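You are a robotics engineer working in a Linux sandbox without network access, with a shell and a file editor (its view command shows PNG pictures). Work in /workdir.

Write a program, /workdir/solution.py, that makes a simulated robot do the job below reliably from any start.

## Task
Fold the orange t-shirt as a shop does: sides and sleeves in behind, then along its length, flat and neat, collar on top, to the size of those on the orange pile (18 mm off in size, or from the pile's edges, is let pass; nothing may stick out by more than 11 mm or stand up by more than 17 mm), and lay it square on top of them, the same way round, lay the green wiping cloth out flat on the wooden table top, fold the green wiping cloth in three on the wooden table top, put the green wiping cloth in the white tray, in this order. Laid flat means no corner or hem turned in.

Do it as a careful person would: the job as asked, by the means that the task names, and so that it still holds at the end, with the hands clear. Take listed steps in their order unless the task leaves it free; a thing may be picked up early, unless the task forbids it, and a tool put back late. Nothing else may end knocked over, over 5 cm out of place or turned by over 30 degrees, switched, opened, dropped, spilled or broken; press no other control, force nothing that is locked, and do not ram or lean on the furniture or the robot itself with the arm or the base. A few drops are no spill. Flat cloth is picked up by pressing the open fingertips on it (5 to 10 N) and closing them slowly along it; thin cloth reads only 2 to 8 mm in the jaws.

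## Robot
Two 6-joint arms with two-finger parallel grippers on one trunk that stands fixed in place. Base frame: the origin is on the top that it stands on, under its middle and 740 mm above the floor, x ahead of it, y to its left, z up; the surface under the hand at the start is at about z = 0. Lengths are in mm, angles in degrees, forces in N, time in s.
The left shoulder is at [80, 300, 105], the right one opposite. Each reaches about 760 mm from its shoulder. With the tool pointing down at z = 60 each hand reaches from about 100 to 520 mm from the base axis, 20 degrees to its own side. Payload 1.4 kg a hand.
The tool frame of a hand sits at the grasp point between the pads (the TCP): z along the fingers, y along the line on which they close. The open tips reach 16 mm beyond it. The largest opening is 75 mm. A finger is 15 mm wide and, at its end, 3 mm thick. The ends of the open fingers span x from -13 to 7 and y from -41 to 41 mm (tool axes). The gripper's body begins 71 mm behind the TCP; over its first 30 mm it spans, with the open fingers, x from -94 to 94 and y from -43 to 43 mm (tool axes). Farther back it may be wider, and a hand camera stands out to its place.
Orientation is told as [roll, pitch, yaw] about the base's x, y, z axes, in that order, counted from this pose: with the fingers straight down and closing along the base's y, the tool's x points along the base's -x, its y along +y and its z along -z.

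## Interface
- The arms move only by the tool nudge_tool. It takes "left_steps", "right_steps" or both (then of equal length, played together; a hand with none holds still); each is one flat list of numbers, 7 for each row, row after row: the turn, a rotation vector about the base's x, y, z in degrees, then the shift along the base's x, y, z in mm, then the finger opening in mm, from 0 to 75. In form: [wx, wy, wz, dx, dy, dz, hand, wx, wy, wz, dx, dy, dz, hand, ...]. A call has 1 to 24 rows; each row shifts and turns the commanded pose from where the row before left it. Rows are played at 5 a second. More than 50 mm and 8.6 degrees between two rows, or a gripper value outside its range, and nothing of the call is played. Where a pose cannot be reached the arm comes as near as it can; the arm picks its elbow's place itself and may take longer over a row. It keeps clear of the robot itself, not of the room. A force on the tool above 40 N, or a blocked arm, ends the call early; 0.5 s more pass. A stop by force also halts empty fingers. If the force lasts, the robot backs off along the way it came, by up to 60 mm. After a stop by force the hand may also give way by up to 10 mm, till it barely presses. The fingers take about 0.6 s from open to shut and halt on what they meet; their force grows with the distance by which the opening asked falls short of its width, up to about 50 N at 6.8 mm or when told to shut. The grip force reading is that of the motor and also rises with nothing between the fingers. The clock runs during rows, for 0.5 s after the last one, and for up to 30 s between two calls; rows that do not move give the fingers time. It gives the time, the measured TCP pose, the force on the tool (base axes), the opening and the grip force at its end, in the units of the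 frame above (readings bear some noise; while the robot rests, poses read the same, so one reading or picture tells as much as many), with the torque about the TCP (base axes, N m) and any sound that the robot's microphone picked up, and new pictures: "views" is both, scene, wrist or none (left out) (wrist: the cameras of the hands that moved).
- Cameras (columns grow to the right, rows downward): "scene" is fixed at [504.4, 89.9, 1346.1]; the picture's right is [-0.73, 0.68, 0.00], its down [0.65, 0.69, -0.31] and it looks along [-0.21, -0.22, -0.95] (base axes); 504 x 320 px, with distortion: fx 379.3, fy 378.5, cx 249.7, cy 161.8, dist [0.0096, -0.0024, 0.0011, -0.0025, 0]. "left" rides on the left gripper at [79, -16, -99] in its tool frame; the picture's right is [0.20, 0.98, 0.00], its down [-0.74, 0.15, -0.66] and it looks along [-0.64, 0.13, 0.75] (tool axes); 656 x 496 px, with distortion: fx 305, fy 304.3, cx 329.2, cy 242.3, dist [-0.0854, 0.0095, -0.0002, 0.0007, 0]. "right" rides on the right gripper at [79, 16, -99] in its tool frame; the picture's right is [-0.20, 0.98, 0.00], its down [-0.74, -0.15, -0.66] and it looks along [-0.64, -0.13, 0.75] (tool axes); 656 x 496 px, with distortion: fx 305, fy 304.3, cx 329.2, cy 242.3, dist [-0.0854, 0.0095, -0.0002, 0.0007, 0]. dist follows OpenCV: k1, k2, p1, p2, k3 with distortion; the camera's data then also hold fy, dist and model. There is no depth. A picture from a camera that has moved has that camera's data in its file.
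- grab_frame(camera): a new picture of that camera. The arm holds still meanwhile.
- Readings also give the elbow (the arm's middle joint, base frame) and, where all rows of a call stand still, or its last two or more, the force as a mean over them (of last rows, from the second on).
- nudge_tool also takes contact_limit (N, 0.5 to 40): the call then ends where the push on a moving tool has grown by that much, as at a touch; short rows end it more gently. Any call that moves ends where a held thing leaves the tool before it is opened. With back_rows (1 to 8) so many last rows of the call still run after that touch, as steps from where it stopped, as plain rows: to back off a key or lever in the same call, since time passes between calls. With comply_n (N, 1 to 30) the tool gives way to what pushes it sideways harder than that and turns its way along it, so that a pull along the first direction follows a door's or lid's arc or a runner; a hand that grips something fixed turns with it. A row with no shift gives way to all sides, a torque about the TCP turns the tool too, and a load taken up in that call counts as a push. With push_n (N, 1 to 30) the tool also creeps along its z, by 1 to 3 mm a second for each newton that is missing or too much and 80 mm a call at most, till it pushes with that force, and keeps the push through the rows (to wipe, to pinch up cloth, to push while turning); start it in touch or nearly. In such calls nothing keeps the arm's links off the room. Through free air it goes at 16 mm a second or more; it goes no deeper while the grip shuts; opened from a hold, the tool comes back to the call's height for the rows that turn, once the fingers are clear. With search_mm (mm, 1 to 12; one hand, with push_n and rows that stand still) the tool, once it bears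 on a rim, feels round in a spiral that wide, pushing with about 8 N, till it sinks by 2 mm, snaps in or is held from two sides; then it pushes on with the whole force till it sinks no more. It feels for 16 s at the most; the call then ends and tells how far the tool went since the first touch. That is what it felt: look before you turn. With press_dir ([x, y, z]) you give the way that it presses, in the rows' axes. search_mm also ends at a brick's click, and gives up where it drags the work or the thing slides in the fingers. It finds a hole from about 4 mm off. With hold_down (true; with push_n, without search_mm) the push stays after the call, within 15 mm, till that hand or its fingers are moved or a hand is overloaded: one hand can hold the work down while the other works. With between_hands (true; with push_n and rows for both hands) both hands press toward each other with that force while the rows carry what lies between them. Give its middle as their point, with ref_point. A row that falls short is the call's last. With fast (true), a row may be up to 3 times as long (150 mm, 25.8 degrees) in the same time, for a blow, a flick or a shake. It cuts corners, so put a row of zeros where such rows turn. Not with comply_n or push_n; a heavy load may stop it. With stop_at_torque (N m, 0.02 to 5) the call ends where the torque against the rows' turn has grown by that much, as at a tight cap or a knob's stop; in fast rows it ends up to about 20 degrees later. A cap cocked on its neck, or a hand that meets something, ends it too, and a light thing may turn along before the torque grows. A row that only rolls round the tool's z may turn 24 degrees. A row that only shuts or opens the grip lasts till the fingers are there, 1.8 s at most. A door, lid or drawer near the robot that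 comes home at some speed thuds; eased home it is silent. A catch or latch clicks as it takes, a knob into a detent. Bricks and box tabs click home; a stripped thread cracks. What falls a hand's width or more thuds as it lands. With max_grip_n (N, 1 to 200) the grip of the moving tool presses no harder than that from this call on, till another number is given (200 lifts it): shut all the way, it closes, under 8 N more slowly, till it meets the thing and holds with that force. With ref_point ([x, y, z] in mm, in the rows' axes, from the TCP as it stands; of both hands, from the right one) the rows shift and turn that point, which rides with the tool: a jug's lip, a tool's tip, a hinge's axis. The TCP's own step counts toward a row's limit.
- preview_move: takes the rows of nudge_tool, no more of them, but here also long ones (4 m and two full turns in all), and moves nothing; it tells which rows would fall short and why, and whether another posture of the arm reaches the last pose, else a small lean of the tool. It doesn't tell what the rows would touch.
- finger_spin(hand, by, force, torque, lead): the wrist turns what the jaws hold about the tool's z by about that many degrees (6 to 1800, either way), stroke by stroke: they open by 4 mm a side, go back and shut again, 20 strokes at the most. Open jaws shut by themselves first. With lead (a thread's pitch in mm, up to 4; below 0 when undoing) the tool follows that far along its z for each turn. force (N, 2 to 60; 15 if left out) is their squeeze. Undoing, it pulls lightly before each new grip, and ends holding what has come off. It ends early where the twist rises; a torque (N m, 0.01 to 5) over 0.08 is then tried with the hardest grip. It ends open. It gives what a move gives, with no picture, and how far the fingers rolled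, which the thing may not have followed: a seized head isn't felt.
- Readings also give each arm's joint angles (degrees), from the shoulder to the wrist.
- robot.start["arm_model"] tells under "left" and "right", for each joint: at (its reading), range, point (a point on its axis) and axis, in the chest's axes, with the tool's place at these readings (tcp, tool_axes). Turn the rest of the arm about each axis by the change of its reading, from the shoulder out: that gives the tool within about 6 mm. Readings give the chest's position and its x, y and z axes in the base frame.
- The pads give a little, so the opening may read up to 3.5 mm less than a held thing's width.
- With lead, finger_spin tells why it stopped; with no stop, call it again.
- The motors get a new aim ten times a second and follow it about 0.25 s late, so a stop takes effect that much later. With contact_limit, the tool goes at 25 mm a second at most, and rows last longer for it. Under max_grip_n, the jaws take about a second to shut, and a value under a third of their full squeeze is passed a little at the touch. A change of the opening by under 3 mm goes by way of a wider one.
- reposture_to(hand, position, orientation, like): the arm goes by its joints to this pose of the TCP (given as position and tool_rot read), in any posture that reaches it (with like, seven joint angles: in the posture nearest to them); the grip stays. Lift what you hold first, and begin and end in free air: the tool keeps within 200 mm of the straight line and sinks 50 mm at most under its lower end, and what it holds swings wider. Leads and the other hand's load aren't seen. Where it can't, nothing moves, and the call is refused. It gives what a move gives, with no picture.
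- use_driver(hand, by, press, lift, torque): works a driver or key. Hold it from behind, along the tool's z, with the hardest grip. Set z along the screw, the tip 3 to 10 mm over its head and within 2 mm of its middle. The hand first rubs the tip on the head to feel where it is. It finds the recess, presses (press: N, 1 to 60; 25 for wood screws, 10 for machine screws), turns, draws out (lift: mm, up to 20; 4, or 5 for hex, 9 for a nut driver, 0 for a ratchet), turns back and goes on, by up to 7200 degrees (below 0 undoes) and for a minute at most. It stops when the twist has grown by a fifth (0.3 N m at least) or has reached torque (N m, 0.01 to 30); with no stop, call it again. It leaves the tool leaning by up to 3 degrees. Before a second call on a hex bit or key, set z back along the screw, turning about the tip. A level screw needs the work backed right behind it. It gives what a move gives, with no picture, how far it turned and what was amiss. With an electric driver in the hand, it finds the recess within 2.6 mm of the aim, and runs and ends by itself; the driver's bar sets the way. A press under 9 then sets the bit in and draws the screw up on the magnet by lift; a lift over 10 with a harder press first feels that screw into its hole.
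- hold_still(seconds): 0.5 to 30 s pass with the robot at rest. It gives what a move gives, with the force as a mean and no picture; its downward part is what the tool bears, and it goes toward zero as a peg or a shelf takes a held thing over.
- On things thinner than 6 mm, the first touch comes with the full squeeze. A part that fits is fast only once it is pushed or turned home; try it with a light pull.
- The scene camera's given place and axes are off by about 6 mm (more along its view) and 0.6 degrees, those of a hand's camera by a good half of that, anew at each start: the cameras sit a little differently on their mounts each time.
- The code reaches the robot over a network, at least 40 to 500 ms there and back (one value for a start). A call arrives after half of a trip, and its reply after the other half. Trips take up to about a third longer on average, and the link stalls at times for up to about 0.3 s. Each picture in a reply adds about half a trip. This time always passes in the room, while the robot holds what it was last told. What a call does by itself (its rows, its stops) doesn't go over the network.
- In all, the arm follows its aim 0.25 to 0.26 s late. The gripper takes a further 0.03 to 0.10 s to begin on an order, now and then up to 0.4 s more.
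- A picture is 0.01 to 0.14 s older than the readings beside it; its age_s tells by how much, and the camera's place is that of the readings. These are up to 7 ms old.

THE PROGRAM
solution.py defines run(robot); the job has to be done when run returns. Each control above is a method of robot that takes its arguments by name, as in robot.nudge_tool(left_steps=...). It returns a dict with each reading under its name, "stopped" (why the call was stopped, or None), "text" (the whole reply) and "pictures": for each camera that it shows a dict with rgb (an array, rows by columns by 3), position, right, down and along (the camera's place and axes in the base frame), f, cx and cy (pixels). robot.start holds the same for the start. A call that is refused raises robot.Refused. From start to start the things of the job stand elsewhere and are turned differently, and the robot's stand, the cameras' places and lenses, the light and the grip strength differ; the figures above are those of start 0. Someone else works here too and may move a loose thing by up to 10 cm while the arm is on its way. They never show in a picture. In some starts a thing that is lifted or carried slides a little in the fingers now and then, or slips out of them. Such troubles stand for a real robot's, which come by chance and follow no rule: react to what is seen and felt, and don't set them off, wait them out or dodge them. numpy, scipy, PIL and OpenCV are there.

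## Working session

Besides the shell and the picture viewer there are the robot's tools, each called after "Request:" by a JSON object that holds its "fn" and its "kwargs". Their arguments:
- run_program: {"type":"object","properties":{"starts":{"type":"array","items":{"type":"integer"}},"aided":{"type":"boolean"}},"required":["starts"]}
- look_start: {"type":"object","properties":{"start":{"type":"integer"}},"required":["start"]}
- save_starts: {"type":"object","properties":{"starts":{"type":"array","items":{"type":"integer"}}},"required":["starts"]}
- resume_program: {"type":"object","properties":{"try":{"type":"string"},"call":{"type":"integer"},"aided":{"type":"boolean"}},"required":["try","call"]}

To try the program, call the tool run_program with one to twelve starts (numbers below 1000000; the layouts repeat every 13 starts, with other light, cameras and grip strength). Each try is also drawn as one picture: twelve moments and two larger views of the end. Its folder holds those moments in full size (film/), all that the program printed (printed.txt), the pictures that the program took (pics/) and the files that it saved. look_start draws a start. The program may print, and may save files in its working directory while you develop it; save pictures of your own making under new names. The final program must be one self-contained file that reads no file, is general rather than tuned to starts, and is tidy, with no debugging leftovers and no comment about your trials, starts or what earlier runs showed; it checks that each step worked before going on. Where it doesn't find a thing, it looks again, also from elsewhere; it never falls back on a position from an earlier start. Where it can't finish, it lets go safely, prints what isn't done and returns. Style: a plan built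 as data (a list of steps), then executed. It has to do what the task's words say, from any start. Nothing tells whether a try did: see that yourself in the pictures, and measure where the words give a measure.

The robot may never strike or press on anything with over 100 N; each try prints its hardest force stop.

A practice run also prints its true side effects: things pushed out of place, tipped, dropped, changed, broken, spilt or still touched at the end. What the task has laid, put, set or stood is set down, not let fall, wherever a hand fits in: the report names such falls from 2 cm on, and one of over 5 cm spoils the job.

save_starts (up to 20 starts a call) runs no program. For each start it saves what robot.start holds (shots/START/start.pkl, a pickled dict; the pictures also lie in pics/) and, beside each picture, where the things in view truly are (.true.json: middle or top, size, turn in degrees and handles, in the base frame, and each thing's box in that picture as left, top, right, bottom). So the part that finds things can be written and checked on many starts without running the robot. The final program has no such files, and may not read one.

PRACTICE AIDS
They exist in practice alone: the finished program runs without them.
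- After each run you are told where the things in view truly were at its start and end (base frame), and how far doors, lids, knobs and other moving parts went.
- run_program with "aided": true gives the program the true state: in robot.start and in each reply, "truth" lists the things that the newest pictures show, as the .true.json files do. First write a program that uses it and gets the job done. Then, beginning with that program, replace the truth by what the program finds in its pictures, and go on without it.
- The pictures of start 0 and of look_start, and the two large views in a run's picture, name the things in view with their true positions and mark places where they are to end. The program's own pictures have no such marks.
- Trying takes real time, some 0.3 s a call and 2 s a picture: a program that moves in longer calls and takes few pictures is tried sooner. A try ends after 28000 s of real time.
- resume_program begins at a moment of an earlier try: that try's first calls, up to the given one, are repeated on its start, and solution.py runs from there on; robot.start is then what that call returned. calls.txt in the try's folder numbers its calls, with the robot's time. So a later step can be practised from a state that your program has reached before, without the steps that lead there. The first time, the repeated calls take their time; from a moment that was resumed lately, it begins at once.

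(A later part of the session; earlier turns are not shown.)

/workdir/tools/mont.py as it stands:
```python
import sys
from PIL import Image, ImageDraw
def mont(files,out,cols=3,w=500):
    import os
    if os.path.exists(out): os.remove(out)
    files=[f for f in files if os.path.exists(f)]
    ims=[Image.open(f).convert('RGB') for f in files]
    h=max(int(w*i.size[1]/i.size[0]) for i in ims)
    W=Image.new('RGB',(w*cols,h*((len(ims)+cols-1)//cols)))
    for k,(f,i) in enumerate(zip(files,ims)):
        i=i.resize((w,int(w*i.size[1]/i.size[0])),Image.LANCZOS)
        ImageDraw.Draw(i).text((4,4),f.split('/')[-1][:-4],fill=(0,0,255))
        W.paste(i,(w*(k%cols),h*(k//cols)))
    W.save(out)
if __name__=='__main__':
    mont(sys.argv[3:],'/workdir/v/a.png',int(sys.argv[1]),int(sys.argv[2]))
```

```bash
cd /workdir; cat src/f_shirt.py; sed -n 1,162p src/a_kin.py | grep -n "def \|^class \|^[A-Z_]* =\|\"\"\"" ; cat src/b_cam.py | grep -n "def \|^class \|^[A-Z_]* =\|\"\"\""
```

```text
# --------------------------------------------------------------- the shirt

PILE_OUTLINE = ((122, 88), (100, 96), (50, 103), (-10, 107), (-75, 108), (-102, 98), (-120, 84))
STRIP_Z, PACKET_Z = 7.0, 10.0


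class Job:
    """What is known so far about the things on the table."""

    def __init__(self):
        self.pile = Block("orange", PILE_OUTLINE, 6.0, 33.0)
        self.pile_top = 41.0
        self.shirt_at = self.axis = self.green_at = None


def find_shirt(rig, job, level):
    rig.park()
    picture = rig.look("scene")
    report(rig, picture, "orange t-shirt", level)  #dev
    found = picture.patches("orange", level, 3000)
    large = [patch for patch in found if patch.area > 25000]
    check(large, "the shirt is not in sight")
    shirt = large[0] if job.shirt_at is None else min(large, key=lambda patch: np.linalg.norm(patch.centre - job.shirt_at))
    job.shirt_at = shirt.centre
    find_pile(job, picture, shirt)
    rig.obstacles[job.pile] = job.pile_top
    return shirt


def find_pile(job, picture, shirt):
    pile = job.pile
    others = [patch.mask for patch in picture.patches("orange", pile.level, 3000) if shirt.distance(patch.centre)[0] > 0]
    check(others, "the pile is not in sight")
    inside = np.any(others, axis=0)
    pile.search(inside, picture.mapped(picture.wood, pile.level) & ~inside, np.arange(-42, 43, 3))
    align(pile, [Sighting(picture, "orange")])


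def fold_edge(rig, line, sign):
    """Offset and slope of a side fold's edge from its line, outward; None if the arm hides too much of it."""
    picture = rig.look("scene")
    local = line.local(picture.on_level(picture.edge_pixels("orange"), STRIP_Z)) * [1, sign]
    local = local[(local[:, 0] > 60) & (local[:, 0] < 470) & (np.abs(local[:, 1] - 8) < 38)]
    if len(local) < 18 or np.ptp(local[:, 0]) < 160:
        return None
    offset, slope = fit_line(local)
    return offset + 2, slope


def fold_side(rig, job, sign, half=98.0, roll=45.0, drop=9.0):
    """Takes a sleeve by its cuff and lays it over in a low arc, which draws the body's side along."""
    shirt = find_shirt(rig, job, CLOTH_Z)
    if job.axis is None or sign > 0:
        job.axis = shirt_frame(shirt)[0]
    axis, side, short = job.axis, "right", 18.0
    tip, corner = cuff_of(shirt, axis, sign)
    normal = heading_of(corner - tip) + 90 * sign
    grip = Grip((tip + corner) / 2, normal, 28, min(wrap(normal + 90), wrap(normal - 90), key=abs))
    pinch(rig, shirt, {side: grip}, 6.0)

    line = Frame(axis.place(0, sign * half), axis.heading)
    u, v = line.local(grip.jaws)
    start, z = grip.pose.tip[:2], grip.pose.tip[2]
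    end, inward = rig.offsets.to_arm(side, line.place(u, -v + sign * short)), -sign * line.axes[1]
    heading = wrap(2 * line.heading - grip.heading)
    carry(rig, {side: [rig.pose(side, start + (end - start) * ease(t), z + 10 + (drop - 3) * t + 0.38 * abs(v) * math.sin(math.pi * t),
                                grip.heading + wrap(heading - grip.heading) * ease(t), 0, roll=sign * roll * min(1, 1.5 * ease(t)))
                       for t in np.linspace(0.1, 1, 10)]})
    for gain in (0.8, 1.0):
        edge = fold_edge(rig, line, sign)
        log("fold edge", edge)  #dev
        if edge is None:
            end = end + inward * short * (gain < 1)
            break
        offset, slope = edge
        end = end + inward * max(2 * gain * (offset + slope * u), -4) - line.axes[0] * 1.6 * slope * abs(v)
        carry(rig, {side: [rig.pose(side, end, z + drop + 7 * (gain < 1), heading, 0, roll=sign * roll)]}, speed=80)
    carry(rig, {side: [rig.pose(side, end, z + drop, heading, 0, roll=sign * roll)]}, speed=80)
    let_go(rig, {side: heading - 90 * sign}, 20, 55)
    rig.move({side: [rig.pose(side, end + [-70, 0], 60, 0, 70)]}, speed=300, grip_speed=400); wrist(rig, side, "after")  #dev


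def swing_strip(rig, job):
    """Slides the hem end of the folded strip to the left, to where both hands reach both of its ends."""
    for _ in range(4):
        strip = find_shirt(rig, job, STRIP_Z)
        frame, length, width = box_frame(strip, job.axis.heading)
        job.axis = Frame(frame.place(-length / 2, 0), frame.heading)
        near = np.linalg.norm(job.axis.place(42, -width / 2 + 10) - rig.arms["right"].base[:2])
        far = np.linalg.norm(job.axis.place(length - 45, width / 2 - 10) - rig.arms["left"].base[:2])
        log("strip", job.axis.origin, round(job.axis.heading, 1), round(length), round(width), "near", round(near), "far", round(far), profile(strip, job.axis))  #dev
        if near > 192 and far < 685:
            return
        goal = strip_goal(rig, job, length, width)
        spot = (0.75 * length, width / 2 - 25)
        slide(rig, "right", job.axis.place(*spot), goal.place(*spot), goal.heading - frame.heading)
        job.shirt_at = goal.place(length / 2, 0)
    raise Setback("the strip does not lie within reach of both hands")


def strip_goal(rig, job, length, width):
    """The strip turned about its collar end as far as the pile lets it, up to a good reach."""
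    pivot, pile = job.axis.place(0.15 * length, 0), job.pile
    for heading in np.arange(0, 24.0):
        goal = Frame(pivot - 0.15 * length * along(heading), heading)
        while np.linalg.norm(goal.place(42, -width / 2 + 10) - rig.arms["right"].base[:2]) < 208:
            goal = Frame(goal.place(3, 0), heading)
        edge = np.array([goal.place(u, width / 2) for u in np.linspace(0, length, 12)])
        gap = pile.distance(edge, at_height(pile.pose, 1000), pile.pose).min()
        if gap < 45 or np.linalg.norm(goal.place(length - 45, width / 2 - 10) - rig.arms["left"].base[:2]) < 645:
            break
    return goal


def fold_length(rig, job, height=100.0, spin=75.0, tilt=30.0, bite=22, beyond=4.0):
    """Both hands take the shoulders and lay them on the hem."""
    strip = find_shirt(rig, job, STRIP_Z)
    frame, length, _ = box_frame(strip, job.axis.heading)
    frame = Frame(frame.place(-length / 2, 0), frame.heading)
    grips = side_grips(strip, frame, -1, bite, 30)
    pinch(rig, strip, grips)
    local = {side: frame.local(grip.jaws) for side, grip in grips.items()}
    middle = (side_of(strip, frame, length - 40, 1) - side_of(strip, frame, length - 40, -1)) / 2
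    half = (local["left"][1] - local["right"][1]) / 2
    log("jaws", local, middle, half)  #dev
    ends = {side: rig.offsets.to_arm(side, frame.place(length + beyond - local[side][0], middle + sign * half))
            for side, sign in HANDED.items()}

    def pose(side, t):
        start = grips[side].pose.tip
        z = start[2] + 10 + 16 * t + (height - 20) * max(math.sin(math.pi * t), 0) ** 0.7
        tool = held_tool(side, frame.heading, HANDED[side] * spin * min(1, 2 * t), tilt * min(1, 4 * t))
        return rig.tilted(side, start[:2] + (ends[side] - start[:2]) * ease(t), z, tool, 0)

    carry(rig, {side: [pose(side, t) for t in np.linspace(0, 1, 15)[1:]] for side in SIDES}, speed=190)
    settle(rig, {side: pose(side, 1) for side in SIDES})
    snap(rig, "land"); [wrist(rig, s, "land") for s in SIDES]; log("clear", [round(clearance(rig.read(s))) for s in SIDES])  #dev
    let_go(rig, {side: frame.heading + 45 * sign for side, sign in HANDED.items()})
    job.axis, job.shirt_at = frame, frame.place(0.75 * length, 0)


def turn_round(rig, job, bite=32, lift=10.0, final=384.0):
    """Tows the packet by its fold through a half circle, so that its collar end comes to face the robot."""
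    packet, side = find_shirt(rig, job, PACKET_Z), "right"
    frame, length, width = box_frame(packet, job.axis.heading)
    log("packet", frame.origin, round(frame.heading, 1), round(length), round(width))  #dev
    edge = on_edge(frame.place(-length / 2, 0), frame.heading + 180)(packet.outline)
    check(edge is not None, "the packet has no straight fold")
    grip = Grip(edge, frame.heading + 180, bite, frame.heading - 88)
    pinch(rig, packet, {side: grip})
    radius, goal = 170.0, np.array([378.0, min(-200.0, job.pile.pose[1] - 325)])
    axle = grip.pose.tip[:2] + radius * along(frame.heading)
    course = heading_of(goal - axle) % 360
    stations = [(axle, a) for a in np.linspace(frame.heading + 180, course, 3)]
    stations += [(axle + (goal - axle) * t, course) for t in np.linspace(0.2, 1, 5)]
    stations += [(goal, a) for a in np.linspace(course, final, 14)[1:]]
    carry(rig, {side: [rig.tilted(side, centre + radius * along(a), grip.pose.tip[2] + lift, tool_axes(a - 268), 0)
                       for centre, a in stations]}, speed=200)
    wrist(rig, side, "towed")  #dev
    let_go(rig, {side: final}, 30, 12)
    job.axis, job.shirt_at = Frame(goal, final), goal + 60 * along(final)


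def draw_near(rig, job, goal=(385.0, -185.0)):
    packet = find_shirt(rig, job, PACKET_Z)
    frame, length, width = box_frame(packet, job.axis.heading)
    spot = frame.place(-0.2 * length, 0)
    slide(rig, "right", spot, spot - (frame.origin[0] - goal[0]) * frame.axes[0], thickness=6)
    job.shirt_at = np.array([goal[0], frame.origin[1]])


def stack(rig, job, mode="side", bite=24, back=22, skew=-30, spins=(10, -62), tilts=(20, 0), drop=22, ways=(90, -110)):
    """Both hands lift the packet by its fold and lay it on the pile."""
    packet = find_shirt(rig, job, PACKET_Z)
    frame, length, width = box_frame(packet, job.axis.heading)
    log("packet", frame.origin, round(frame.heading, 1), round(length), round(width))  #dev
    berth = Berth(job.pile, job.pile_top, 26, dict(zip(SIDES, spins)), dict(zip(SIDES, tilts)))
    berth.survey(rig, 100, 75)
    if mode == "one":
        rig.park({"right": -85})
    if mode == "side":
        grips = side_grips(packet, frame, 1, bite, back, (12, skew))
    else:
        grips = {}
        for side, sign in ({"left": 0} if mode == "one" else HANDED).items():
            edge = on_edge(frame.place(length / 2, sign * (width / 2 - back)), frame.heading)(packet.outline)
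            grips[side] = Grip(edge, frame.heading, bite, frame.heading + berth.spins[side])
    pinch(rig, packet, grips, 6.0)
    hand_over(rig, grips, frame, length, berth, 35, 22, drop)
    let_go(rig, {side: job.pile.frame.heading + way for side, way in zip(grips, ways)})
    rig.travel({s: rig.pose(s, job.pile.frame.place(-110, g * 130), 190, None, 70) for s, g in HANDED.items()}); [wrist(rig, s, "done") for s in SIDES]  #dev
8:SIDES = ("left", "right")
9:UP = np.array([0.0, 0.0, 1.0])
14:def unit(v):
19:def heading_of(v):
23:def along(heading):
27:def wrap(angle, period=360.0):
31:def at_height(xy, z):
35:def turn(axis, degrees):
39:def turn_between(a, b):
40:    """Rotation vector in degrees that takes the axes a to the axes b."""
44:FINGERS_DOWN = np.diag([-1.0, 1.0, -1.0])
47:def tool_axes(heading, lean=0.0, roll=0.0):
48:    """Fingers down, closing across `heading`; the tips lean toward it, and roll toward its left."""
54:TIP = np.array([-3.0, 0.0, 16.0])
57:class Arm:
58:    """Closed-form model of one arm. Poses are those of the point between the fingertips."""
63:    def __init__(self, side, start):
80:    def frames(self, q):
81:        """Points on the six joint axes, the axes, the tip and the tool's axes."""
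99:    def solve(self, tip, tool):
100:        """Joint angles for a pose, and the margin (degrees, or mm of stretch) that the first five joints have left."""
121:    def jacobian(self, q):
125:    def pushing(self, tip, tool, force):
126:        """The pose to command so that the soft joints, held at the given pose, push with `force`."""
131:    def easy_lean(self, tip, heading, roll=0.0, least=0.0, most=90.0, margin=8.0):
132:        """The smallest lean from `least` on at which the pose is reached with a margin, else the best one."""
137:    def eased(self, tip, tool, margin=6.0):
138:        """The tool's axes, tilted away from the shoulder no more than the arm needs to get there."""
151:    def nearest(self, tip, tool, margin=2.5):
152:        """The pose itself if it is within reach, else one close to it that is."""
161:    def outward(self, point):
5:class Camera:
6:    """One picture with the place and lens of the camera that took it."""
8:    def __init__(self, picture):
17:    def project(self, points):
18:        """Pixels of base-frame points; far outside the picture for points out of view."""
29:    def rays(self, pixels):
34:    def on_level(self, pixels, z=0.0):
39:class Grid:
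40:    """A map of a level: the picture's top is far from the robot, its left is the robot's left."""
42:    def __init__(self, x_range, y_range, cell):
46:    def to_base(self, cols_rows):
50:    def to_cells(self, xy):
54:    def points(self):
57:    def draw(self, camera, image, z=0.0, interpolation=cv2.INTER_LINEAR):
58:        """What `image` (aligned with the camera's picture) shows on the level z."""
```

```bash
cd /workdir; for s in 1 2 3 5 7 10; do echo == $s; grep "TRUTH\|^strip\|^packet\|SETBACK" runs/014_start$s/log.txt | sed -e "s/'own_corners.*'lies_open/lo/" | cut -c1-170; done; R=runs/014_start; python tools/mont.py 6 330 $(for s in 1 2 3 5 7 10; do ls $R$s/w_*after.png | head -1; done) $(for s in 1 2 3 5 7 10; do ls $R$s/w_*after.png | tail -1; done) $(for s in 1 2 3 5 7 10; do ls $R$s/w_*press.png | sed -n 3p; done)  $(for s in 1 2 3 5 7 10; do ls $R$s/w_*press.png | sed -n 4p; done)
```

```text
== 1
TRUTH 2 1.8 {'centre': [441.0, -249.0, 2.0], 'top_z': 7.0, lo': 1.0, 'neck': [217.0, -249.0, 2.0]}
TRUTH 21 22.0 {'centre': [441.0, -282.0, 5.0], 'top_z': 27.0, lo': 0.77, 'neck': [220.0, -242.0, 2.0]}
TRUTH 40 43.1 {'centre': [442.0, -254.0, 7.0], 'top_z': 36.0, lo': 0.52, 'neck': [221.0, -254.0, 2.0]}
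strip [ 210.1 -262.9] 0.1 488 192 near 198 far 761 [[95, 97, 95, 97, 96, 98, 98], [93, 97, 95, 97, 98, 100, 100]]
TRUTH 44 51.7 {'centre': [434.0, -207.0, 7.0], 'top_z': 36.0, lo': 0.52, 'neck': [224.0, -275.0, 2.0]}
strip [ 214.8 -293.4] 19.5 488 193 near 232 far 654 [[99, 98, 94, 96, 98, 102, 102], [88, 95, 97, 99, 99, 100, 100]]
TRUTH 45 51.7 {'centre': [434.0, -207.0, 7.0], 'top_z': 36.0, lo': 0.52, 'neck': [224.0, -275.0, 2.0]}
== 2
TRUTH 2 1.8 {'centre': [441.0, -249.0, 2.0], 'top_z': 7.0, lo': 1.0, 'neck': [217.0, -249.0, 2.0]}
TRUTH 21 21.7 {'centre': [441.0, -283.0, 5.0], 'top_z': 27.0, lo': 0.76, 'neck': [220.0, -241.0, 2.0]}
TRUTH 40 42.4 {'centre': [442.0, -255.0, 8.0], 'top_z': 39.0, lo': 0.5, 'neck': [221.0, -252.0, 2.0]}
strip [ 197.  -256.4] 1.1 491 190 near 185 far 743 [[92, 95, 93, 96, 96, 97, 98], [93, 96, 93, 94, 96, 97, 96]]
TRUTH 44 51.1 {'centre': [437.0, -216.0, 8.0], 'top_z': 39.0, lo': 0.51, 'neck': [223.0, -269.0, 2.0]}
strip [ 200.4 -281.4] 16.9 490 191 near 212 far 656 [[94, 95, 93, 95, 98, 99, 97], [89, 96, 95, 97, 97, 98, 98]]
TRUTH 45 51.1 {'centre': [437.0, -216.0, 8.0], 'top_z': 39.0, lo': 0.51, 'neck': [223.0, -269.0, 2.0]}
== 3
TRUTH 2 2.0 {'centre': [391.0, -249.0, 2.0], 'top_z': 7.0, lo': 1.0, 'neck': [167.0, -249.0, 2.0]}
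TRUTH 21 23.5 {'centre': [391.0, -283.0, 5.0], 'top_z': 28.0, lo': 0.77, 'neck': [170.0, -244.0, 2.0]}
TRUTH 40 45.3 {'centre': [393.0, -254.0, 8.0], 'top_z': 43.0, lo': 0.51, 'neck': [171.0, -255.0, 2.0]}
strip [ 173.8 -245.5] -0.2 498 196 near 159 far 729 [[96, 96, 96, 98, 100, 101, 103], [92, 96, 98, 98, 100, 101, 103]]
TRUTH 44 53.7 {'centre': [399.0, -220.0, 8.0], 'top_z': 43.0, lo': 0.52, 'neck': [181.0, -266.0, 2.0]}
strip [ 183.4 -261.2] 12.1 498 199 near 187 far 666 [[96, 99, 96, 100, 103, 105, 104], [92, 96, 99, 101, 104, 104, 105]]
TRUTH 48 62.4 {'centre': [401.0, -216.0, 8.0], 'top_z': 43.0, lo': 0.52, 'neck': [184.0, -266.0, 2.0]}
strip [ 185.6 -259.6] 12.7 497 199 near 190 far 662 [[95, 98, 97, 100, 102, 105, 102], [93, 97, 99, 100, 103, 105, 107]]
== 5
TRUTH 2 1.8 {'centre': [441.0, -249.0, 2.0], 'top_z': 7.0, lo': 1.0, 'neck': [217.0, -249.0, 2.0]}
TRUTH 21 24.6 {'centre': [442.0, -281.0, 5.0], 'top_z': 32.0, lo': 0.78, 'neck': [220.0, -243.0, 2.0]}
TRUTH 40 47.6 {'centre': [443.0, -254.0, 9.0], 'top_z': 43.0, lo': 0.53, 'neck': [221.0, -252.0, 2.0]}
strip [ 221.6 -248.9] 0.4 497 198 near 208 far 764 [[97, 96, 96, 99, 100, 102, 101], [93, 98, 98, 99, 102, 102, 103]]
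TRUTH 44 56.4 {'centre': [437.0, -206.0, 9.0], 'top_z': 43.0, lo': 0.53, 'neck': [225.0, -274.0, 2.0]}
strip [ 228.1 -277.1] 19.5 492 200 near 242 far 657 [[99, 97, 96, 101, 105, 105, 102], [93, 97, 100, 100, 102, 104, 106]]
TRUTH 45 56.4 {'centre': [437.0, -206.0, 9.0], 'top_z': 43.0, lo': 0.53, 'neck': [225.0, -274.0, 2.0]}
== 7
TRUTH 2 1.8 {'centre': [441.0, -249.0, 2.0], 'top_z': 7.0, lo': 1.0, 'neck': [217.0, -249.0, 2.0]}
TRUTH 21 21.8 {'centre': [442.0, -280.0, 5.0], 'top_z': 36.0, lo': 0.76, 'neck': [221.0, -242.0, 2.0]}
TRUTH 40 42.5 {'centre': [443.0, -253.0, 9.0], 'top_z': 47.0, lo': 0.51, 'neck': [221.0, -248.0, 2.0]}
strip [ 213.2 -254.3] -0.7 496 196 near 199 far 767 [[99, 99, 98, 97, 100, 99, 100], [95, 99, 100, 97, 98, 99, 100]]
TRUTH 44 50.6 {'centre': [436.0, -206.0, 8.0], 'top_z': 47.0, lo': 0.52, 'neck': [225.0, -270.0, 2.0]}
strip [ 217.8 -283.6] 18.5 493 199 near 233 far 659 [[101, 101, 97, 97, 100, 102, 103], [94, 98, 102, 101, 100, 101, 101]]
TRUTH 45 50.6 {'centre': [436.0, -206.0, 8.0], 'top_z': 47.0, lo': 0.52, 'neck': [225.0, -270.0, 2.0]}
TRUTH 64 71.4 {'centre': [573.0, -166.0, 15.0], 'top_z': 49.0, lo': 0.27, 'neck': [688.0, -130.0, 8.0]}
packet [ 587.1 -169.1] 18.5 248 216
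== 10
TRUTH 2 2.0 {'centre': [441.0, -249.0, 2.0], 'top_z': 7.0, lo': 1.0, 'neck': [217.0, -249.0, 2.0]}
TRUTH 21 25.9 {'centre': [441.0, -279.0, 4.0], 'top_z': 27.0, lo': 0.79, 'neck': [220.0, -240.0, 2.0]}
TRUTH 40 50.3 {'centre': [442.0, -251.0, 7.0], 'top_z': 30.0, lo': 0.52, 'neck': [221.0, -249.0, 2.0]}
strip [ 232.5 -241.9] 0.5 494 201 near 218 far 765 [[98, 99, 98, 102, 103, 100, 102], [97, 99, 100, 98, 101, 104, 104]]
TRUTH 44 59.1 {'centre': [439.0, -198.0, 7.0], 'top_z': 30.0, lo': 0.54, 'neck': [229.0, -268.0, 2.0]}
strip [ 241.4 -266.9] 20.0 493 203 near 255 far 659 [[100, 101, 99, 103, 103, 105, 104], [96, 100, 102, 102, 103, 104, 105]]
TRUTH 45 59.1 {'centre': [439.0, -198.0, 7.0], 'top_z': 30.0, lo': 0.54, 'neck': [229.0, -268.0, 2.0]}
```

View /workdir/v/a.png

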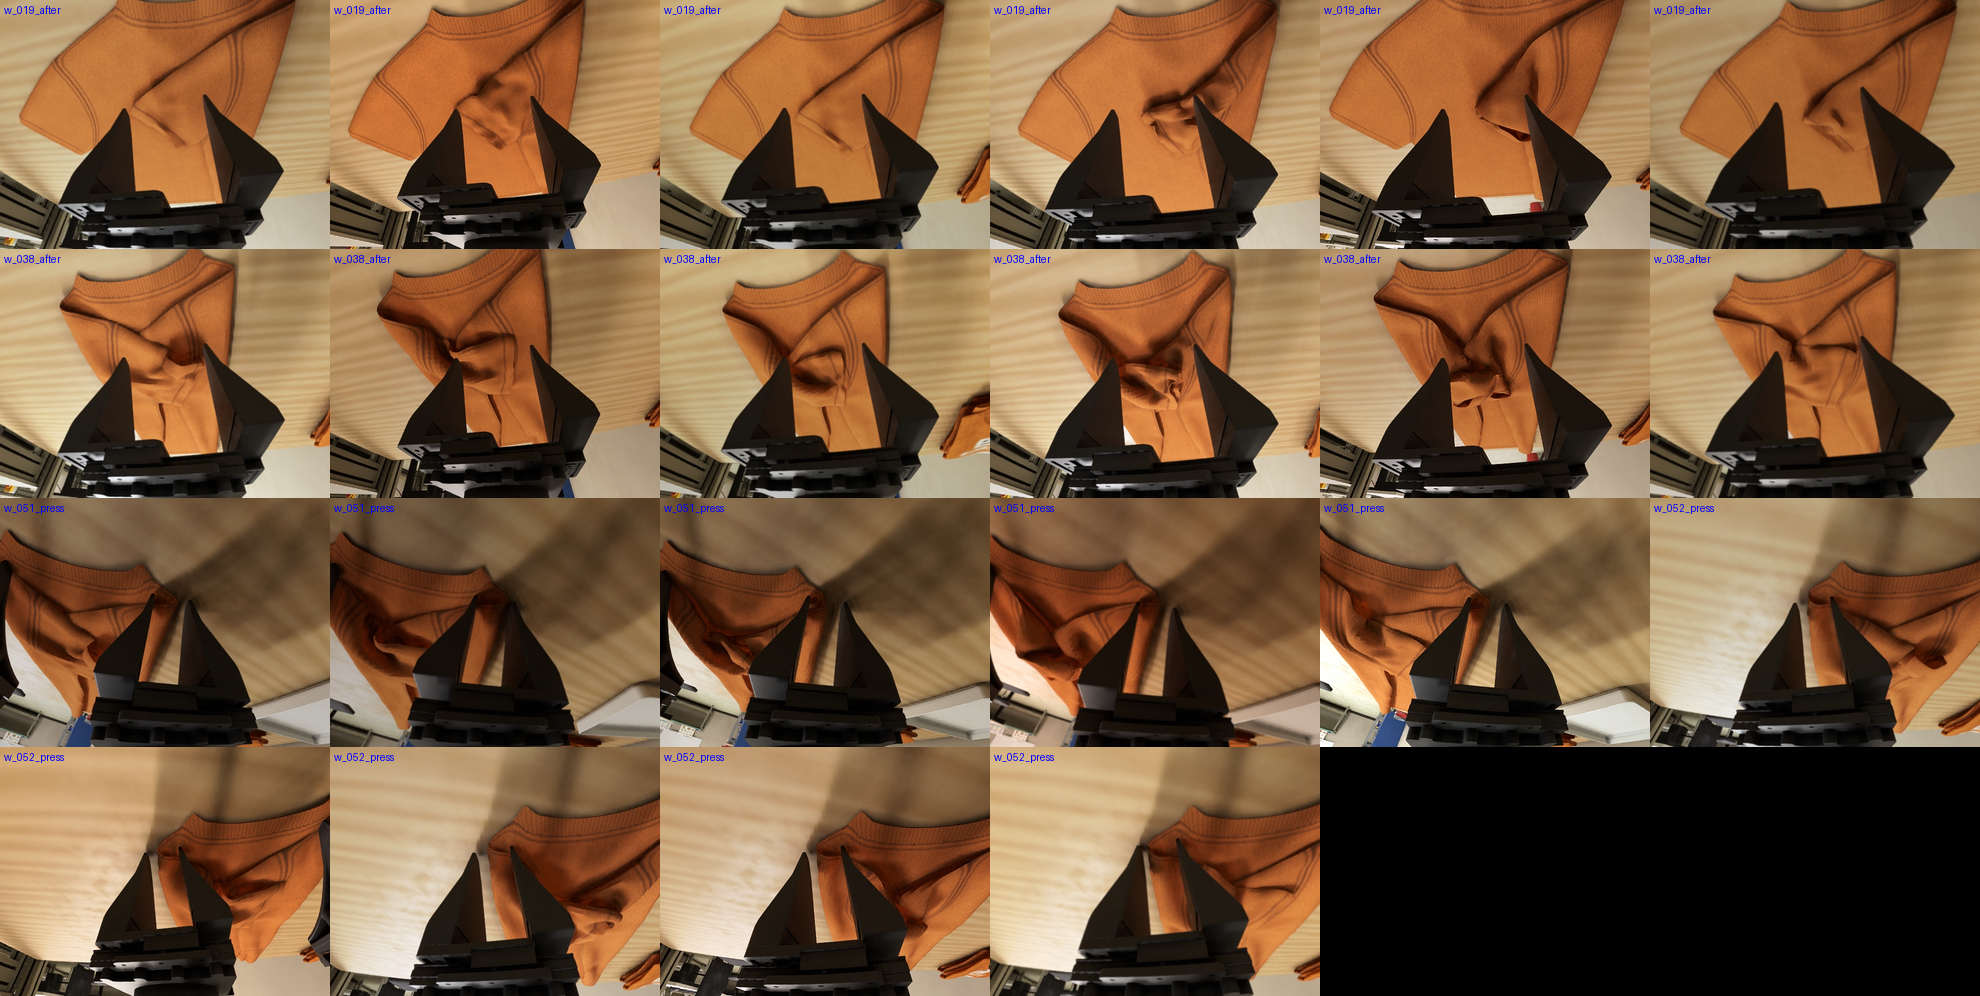

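```bash
cd /workdir; R=runs/014_start; python tools/mont.py 6 330 $(for k in 007 009 026 028; do for s in 1 2 3 5 7 10; do ls $R$s/w_$k*.png; done; done); for s in 1 2 3 5 7 10; do echo $s; grep "held\|fold edge\|carry\|free" $R$s/log.txt | head -16 | sed -e 's/rot\[[^]]*\]//g' | cut -c1-110 | grep -v "^ [0-9]* carry.*XX" | sed -n '1p;3p;5p;7,9p;11p;13p;15,16p'; done
```

```text
1
 10 held     t=10.1 |r [353.3 -25.9   6.8] err[-1.7 -1.2 -5.9]  F[-1.2 -0.7 -0.5] w4.4 
fold edge (np.float64(7.307264160594525), np.float64(-0.00933138754353576))
fold edge (np.float64(0.40795905811800237), np.float64(-0.006929600734704211))
 16 carry    t=16.3 |r [ 356.9 -275.9   16.6] err[-1.9  0.2  2.8]  F[-0.3  0.6  0.1] w2.9 
 17 free     t=18.3 |r [ 391.4 -324.8   65.6] err[ 0.   2.8 -3.1]  F[ 2.7 -1.2  0.1] w20.0 
 29 held     t=30.6 |r [ 352.1 -474.2    5.9] err[-2.  -2.  -6.1]  F[ 0.3  0.8 -0.1] w3.9 
fold edge (np.float64(1.1054353012779847), np.float64(0.010653068346136206))
fold edge (np.float64(-0.6566322037803407), np.float64(0.010141101231873575))
 35 carry    t=37.0 |r [ 350.3 -235.7   28.8] err[ 1.5 -1.8  4.9]  F[ 0.5 -1.6  1. ] w3.9 
 36 free     t=39.0 |r [ 380.  -181.2   74. ] err[ 0.8 -0.1 -5. ]  F[2.5 2.1 0. ] w20.1 
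2
 10 held     t=9.9 |r [358.1 -39.2   4.5] err[-3.3 -0.4 -8.2]  F[ 0.1 -0.4 -1.3] w3.0 
fold edge (np.float64(-6.19035065236455), np.float64(0.006568696686481145))
fold edge (np.float64(-6.802228006812133), np.float64(0.009596272354645349))
 16 carry    t=15.9 |r [ 353.5 -266.1   21. ] err[-1.5  0.1  2.3]  F[-1.1  0.1  0.7] w3.0 
 17 free     t=18.0 |r [ 388.  -315.9   69.8] err[ 0.7  2.  -3.8]  F[1.5 0.  0.4] w19.4 
 29 held     t=30.3 |r [ 350.9 -466.9    5.5] err[-4.7 -1.2 -6.5]  F[ 0.2 -0.9  0.2] w4.5 
fold edge (np.float64(7.662352183074945), np.float64(-0.009816525688976323))
fold edge (np.float64(0.20155366681367703), np.float64(-0.0036075978629483063))
 35 carry    t=36.5 |r [ 356.6 -238.8   33.2] err[-3.1 -1.   3.3]  F[-1.2 -1.4  0.1] w3.0 
 36 free     t=38.5 |r [ 391.9 -187.3   80.7] err[ 0.6 -1.6 -4.2]  F[ 0.8  1.2 -0.4] w19.9 
3
 10 held     t=10.9 |r [306.6 -17.9   8.3] err[ 0.   0.4 -4. ]  F[ 0.7  2.2 -0.1] w4.7 
fold edge (np.float64(4.14960682451669), np.float64(0.02163062621343972))
fold edge (np.float64(1.2568807653141967), np.float64(0.014740728892546554))
 16 carry    t=17.5 |r [ 305.5 -275.    21.3] err[3.1 2.1 5. ]  F[ 0.1  0.5 -0.5] w3.9 
 17 free     t=19.6 |r [ 337.4 -327.7   70.5] err[ 2.3  0.9 -0.8]  F[1.6 0.6 0.1] w19.5 
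 29 held     t=32.2 |r [ 305.7 -480.3    7.4] err[-2.9 -1.  -4.2]  F[-0.1  0.2 -0.6] w3.8 
fold edge (np.float64(-1.1369048151042733), np.float64(0.024267001537481958))
fold edge (np.float64(0.06046277304555714), np.float64(0.01739948093228925))
 35 carry    t=38.9 |r [ 299.9 -228.3   25.9] err[ 1.8 -0.9  4.4]  F[0.1 0.2 0.3] w3.6 
 36 free     t=41.0 |r [ 332.9 -176.2   73.9] err[ 2.5 -0.6 -2.7]  F[ 0.  -1.1  0.9] w20.2 
5
 10 held     t=11.6 |r [352.5 -14.5   6.5] err[-2.5  0.7 -6.3]  F[ 0.9  0.2 -1. ] w3.3 
fold edge (np.float64(10.147435322266812), np.float64(0.013640018738680103))
fold edge (np.float64(1.7939049362128998), np.float64(0.009585097081524505))
 16 carry    t=18.6 |r [ 355.3 -276.3   21.9] err[2.4 1.9 5.1]  F[0.2 0.3 0.5] w3.1 
 17 free     t=20.6 |r [ 386.6 -327.9   70.4] err[ 1.4  2.3 -1.4]  F[ 2.6 -0.6  0. ] w19.7 
 29 held     t=34.1 |r [ 355.  -481.2    5.8] err[-2.7 -0.7 -6.2]  F[-1.6  0.6 -1.9] w4.3 
fold edge (np.float64(-9.188688121613392), np.float64(0.05247552812590095))
fold edge (np.float64(-2.0414253678360783), np.float64(0.021132431098853943))
 35 carry    t=40.9 |r [ 342.6 -242.3   27.9] err[ 1.4 -3.1  1.9]  F[ 0.4 -0.6  0.6] w2.2 
 36 free     t=43.2 |r [ 375.8 -190.5   77. ] err[ 2.3 -3.  -4. ]  F[ 0.  -1.7 -0.7] w20.2 
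7
 10 held     t=9.9 |r [355.7 -32.7   5.1] err[-1.9  1.1 -7.6]  F[ 1.9  0.5 -0.3] w2.7 
fold edge (np.float64(7.55524648866081), np.float64(-0.02096089271932248))
fold edge (np.float64(1.7894123498021242), np.float64(-0.01353215787612262))
 16 carry    t=16.1 |r [ 362.2 -278.8   16.7] err[-1.7  2.1  3. ]  F[-2.   0.8 -0.1] w2.7 
 17 free     t=18.1 |r [ 396.5 -331.    65.8] err[ 0.9  2.  -2.9]  F[ 1.6 -0.5  0.2] w19.5 
 29 held     t=30.5 |r [ 346.  -465.3    5.9] err[-4.7 -1.4 -6. ]  F[-1.4 -0.4 -1.3] w2.5 
fold edge (np.float64(-1.4080604256329012), np.float64(0.011144539198318317))
fold edge (np.float64(-1.4948832871051807), np.float64(0.011718225638790571))
 35 carry    t=36.6 |r [ 350.4 -242.4   33.5] err[ 1.5 -0.9  3.6]  F[ 0.4 -0.3 -0.1] w2.5 
 36 free     t=38.6 |r [ 380.9 -192.2   80.3] err[ 0.3 -2.8 -4.6]  F[-1.2 -0.5 -0.9] w20.4 
10
 10 held     t=12.0 |r [350.9  -9.7   4.7] err[-2.   0.8 -8.1]  F[-1.4 -0.7 -0.8] w3.4 
fold edge (np.float64(7.227338726999875), np.float64(0.06121270026437415))
fold edge (np.float64(3.2942757114229257), np.float64(0.0022988926156494657))
 16 carry    t=19.5 |r [ 346.7 -281.8   23. ] err[-0.   1.5  2.2]  F[-0.6  0.8  0.3] w3.1 
 17 free     t=21.6 |r [ 381.2 -330.9   72.5] err[ 0.1  2.8 -3.3]  F[-0.5  0.8 -0.8] w20.0 
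 29 held     t=36.0 |r [ 344.  -473.2    6.3] err[-3.3 -0.4 -5.6]  F[ 1.4 -0.5 -1.1] w4.5 
fold edge (np.float64(-1.6373454401908067), np.float64(0.025943149671664188))
fold edge (np.float64(-2.0086080823682826), np.float64(0.01191479925833511))
 35 carry    t=43.6 |r [ 342.5 -237.1   30.2] err[-0.6 -1.   4.3]  F[-1.  -0.1  0.3] w3.0 
 36 free     t=45.9 |r [ 373.9 -187.8   77. ] err[-1.7 -3.4 -3.9]  F[ 1.6  2.  -0.6] w20.3 
```

View /workdir/v/a.png

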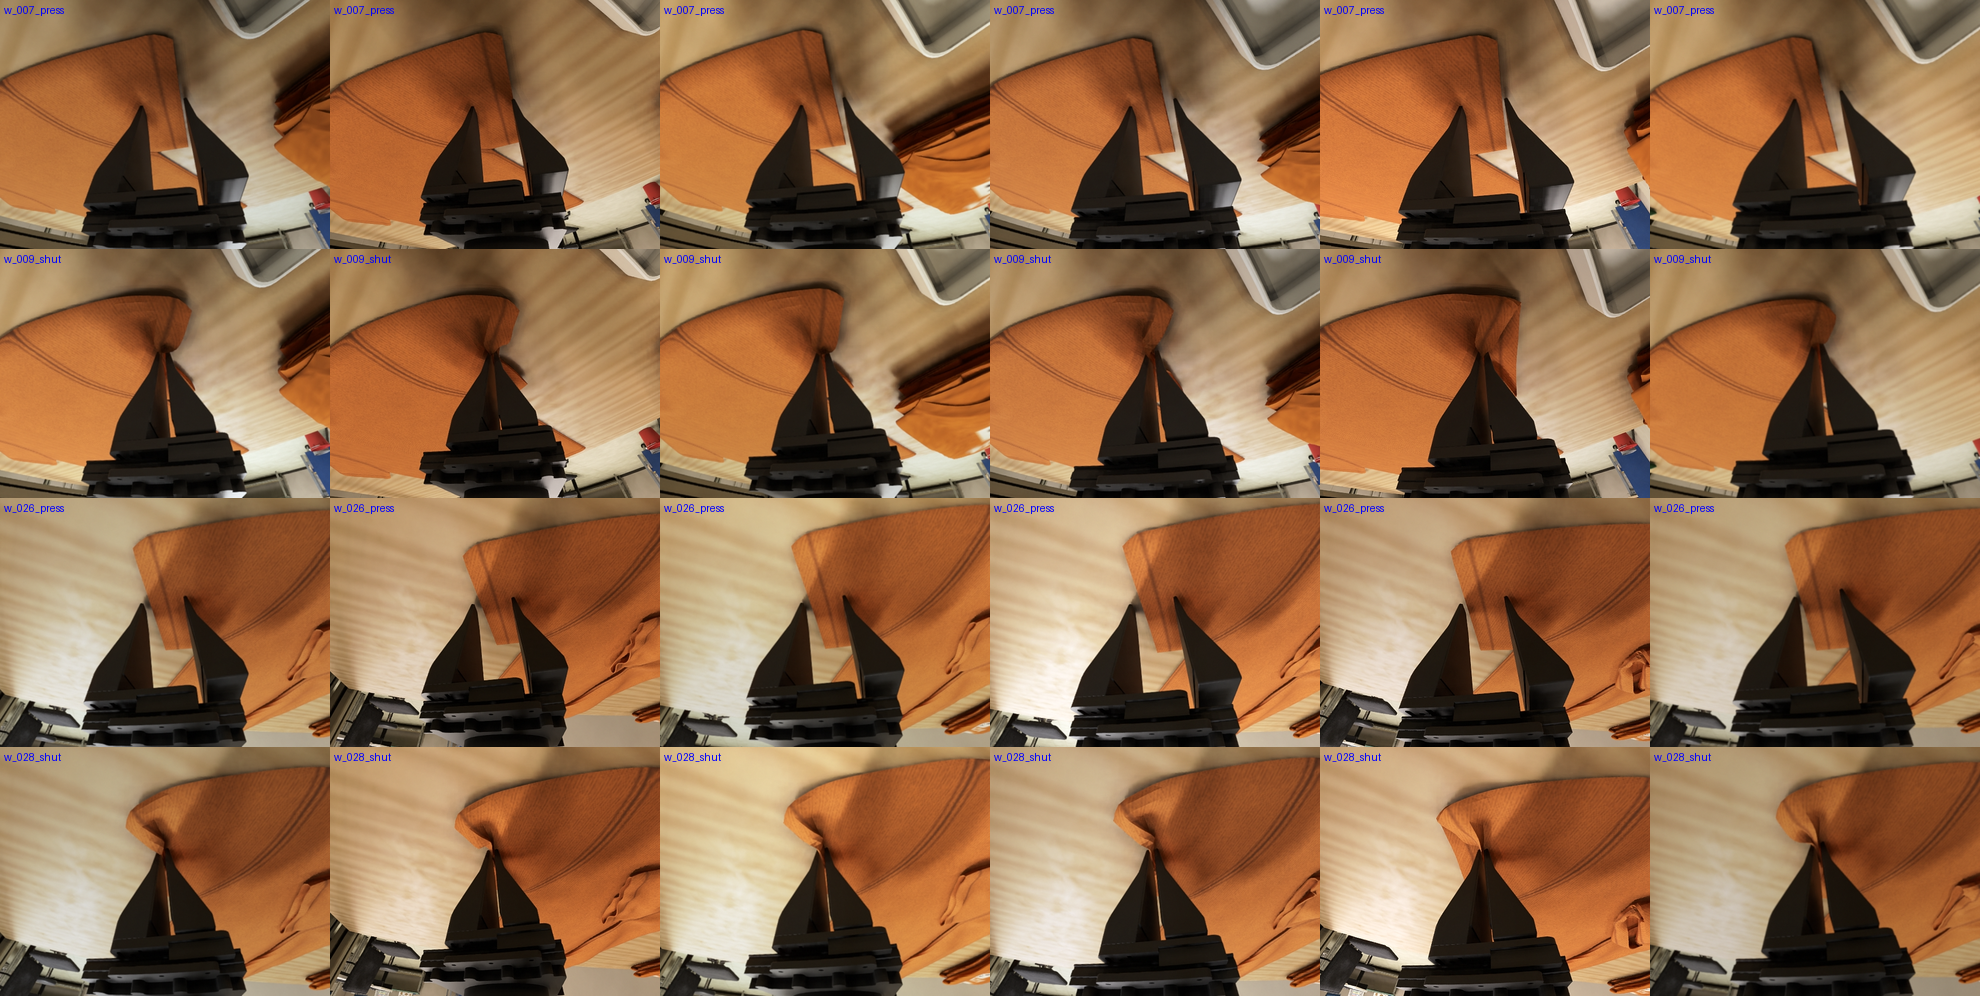

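```bash
cd /workdir; R=runs/014_start; python - <<'E'
from PIL import Image
fs=[f'/workdir/runs/014_start{s}/w_{k}_after.png' for k in ('019','038') for s in (2,3,5,10)]
W=Image.new('RGB',(4*500,2*500))
for i,f in enumerate(fs):
    im=Image.open(f); box=(220,90,470,340) if i<4 else (170,100,420,350)
    W.paste(im.crop(box).resize((500,500),Image.LANCZOS).point(lambda v:min(255,int(255*(v/255)**.7))),(500*(i%4),500*(i//4)))
W.save('/workdir/v/a.png')
E
```

```text
(no output)
```

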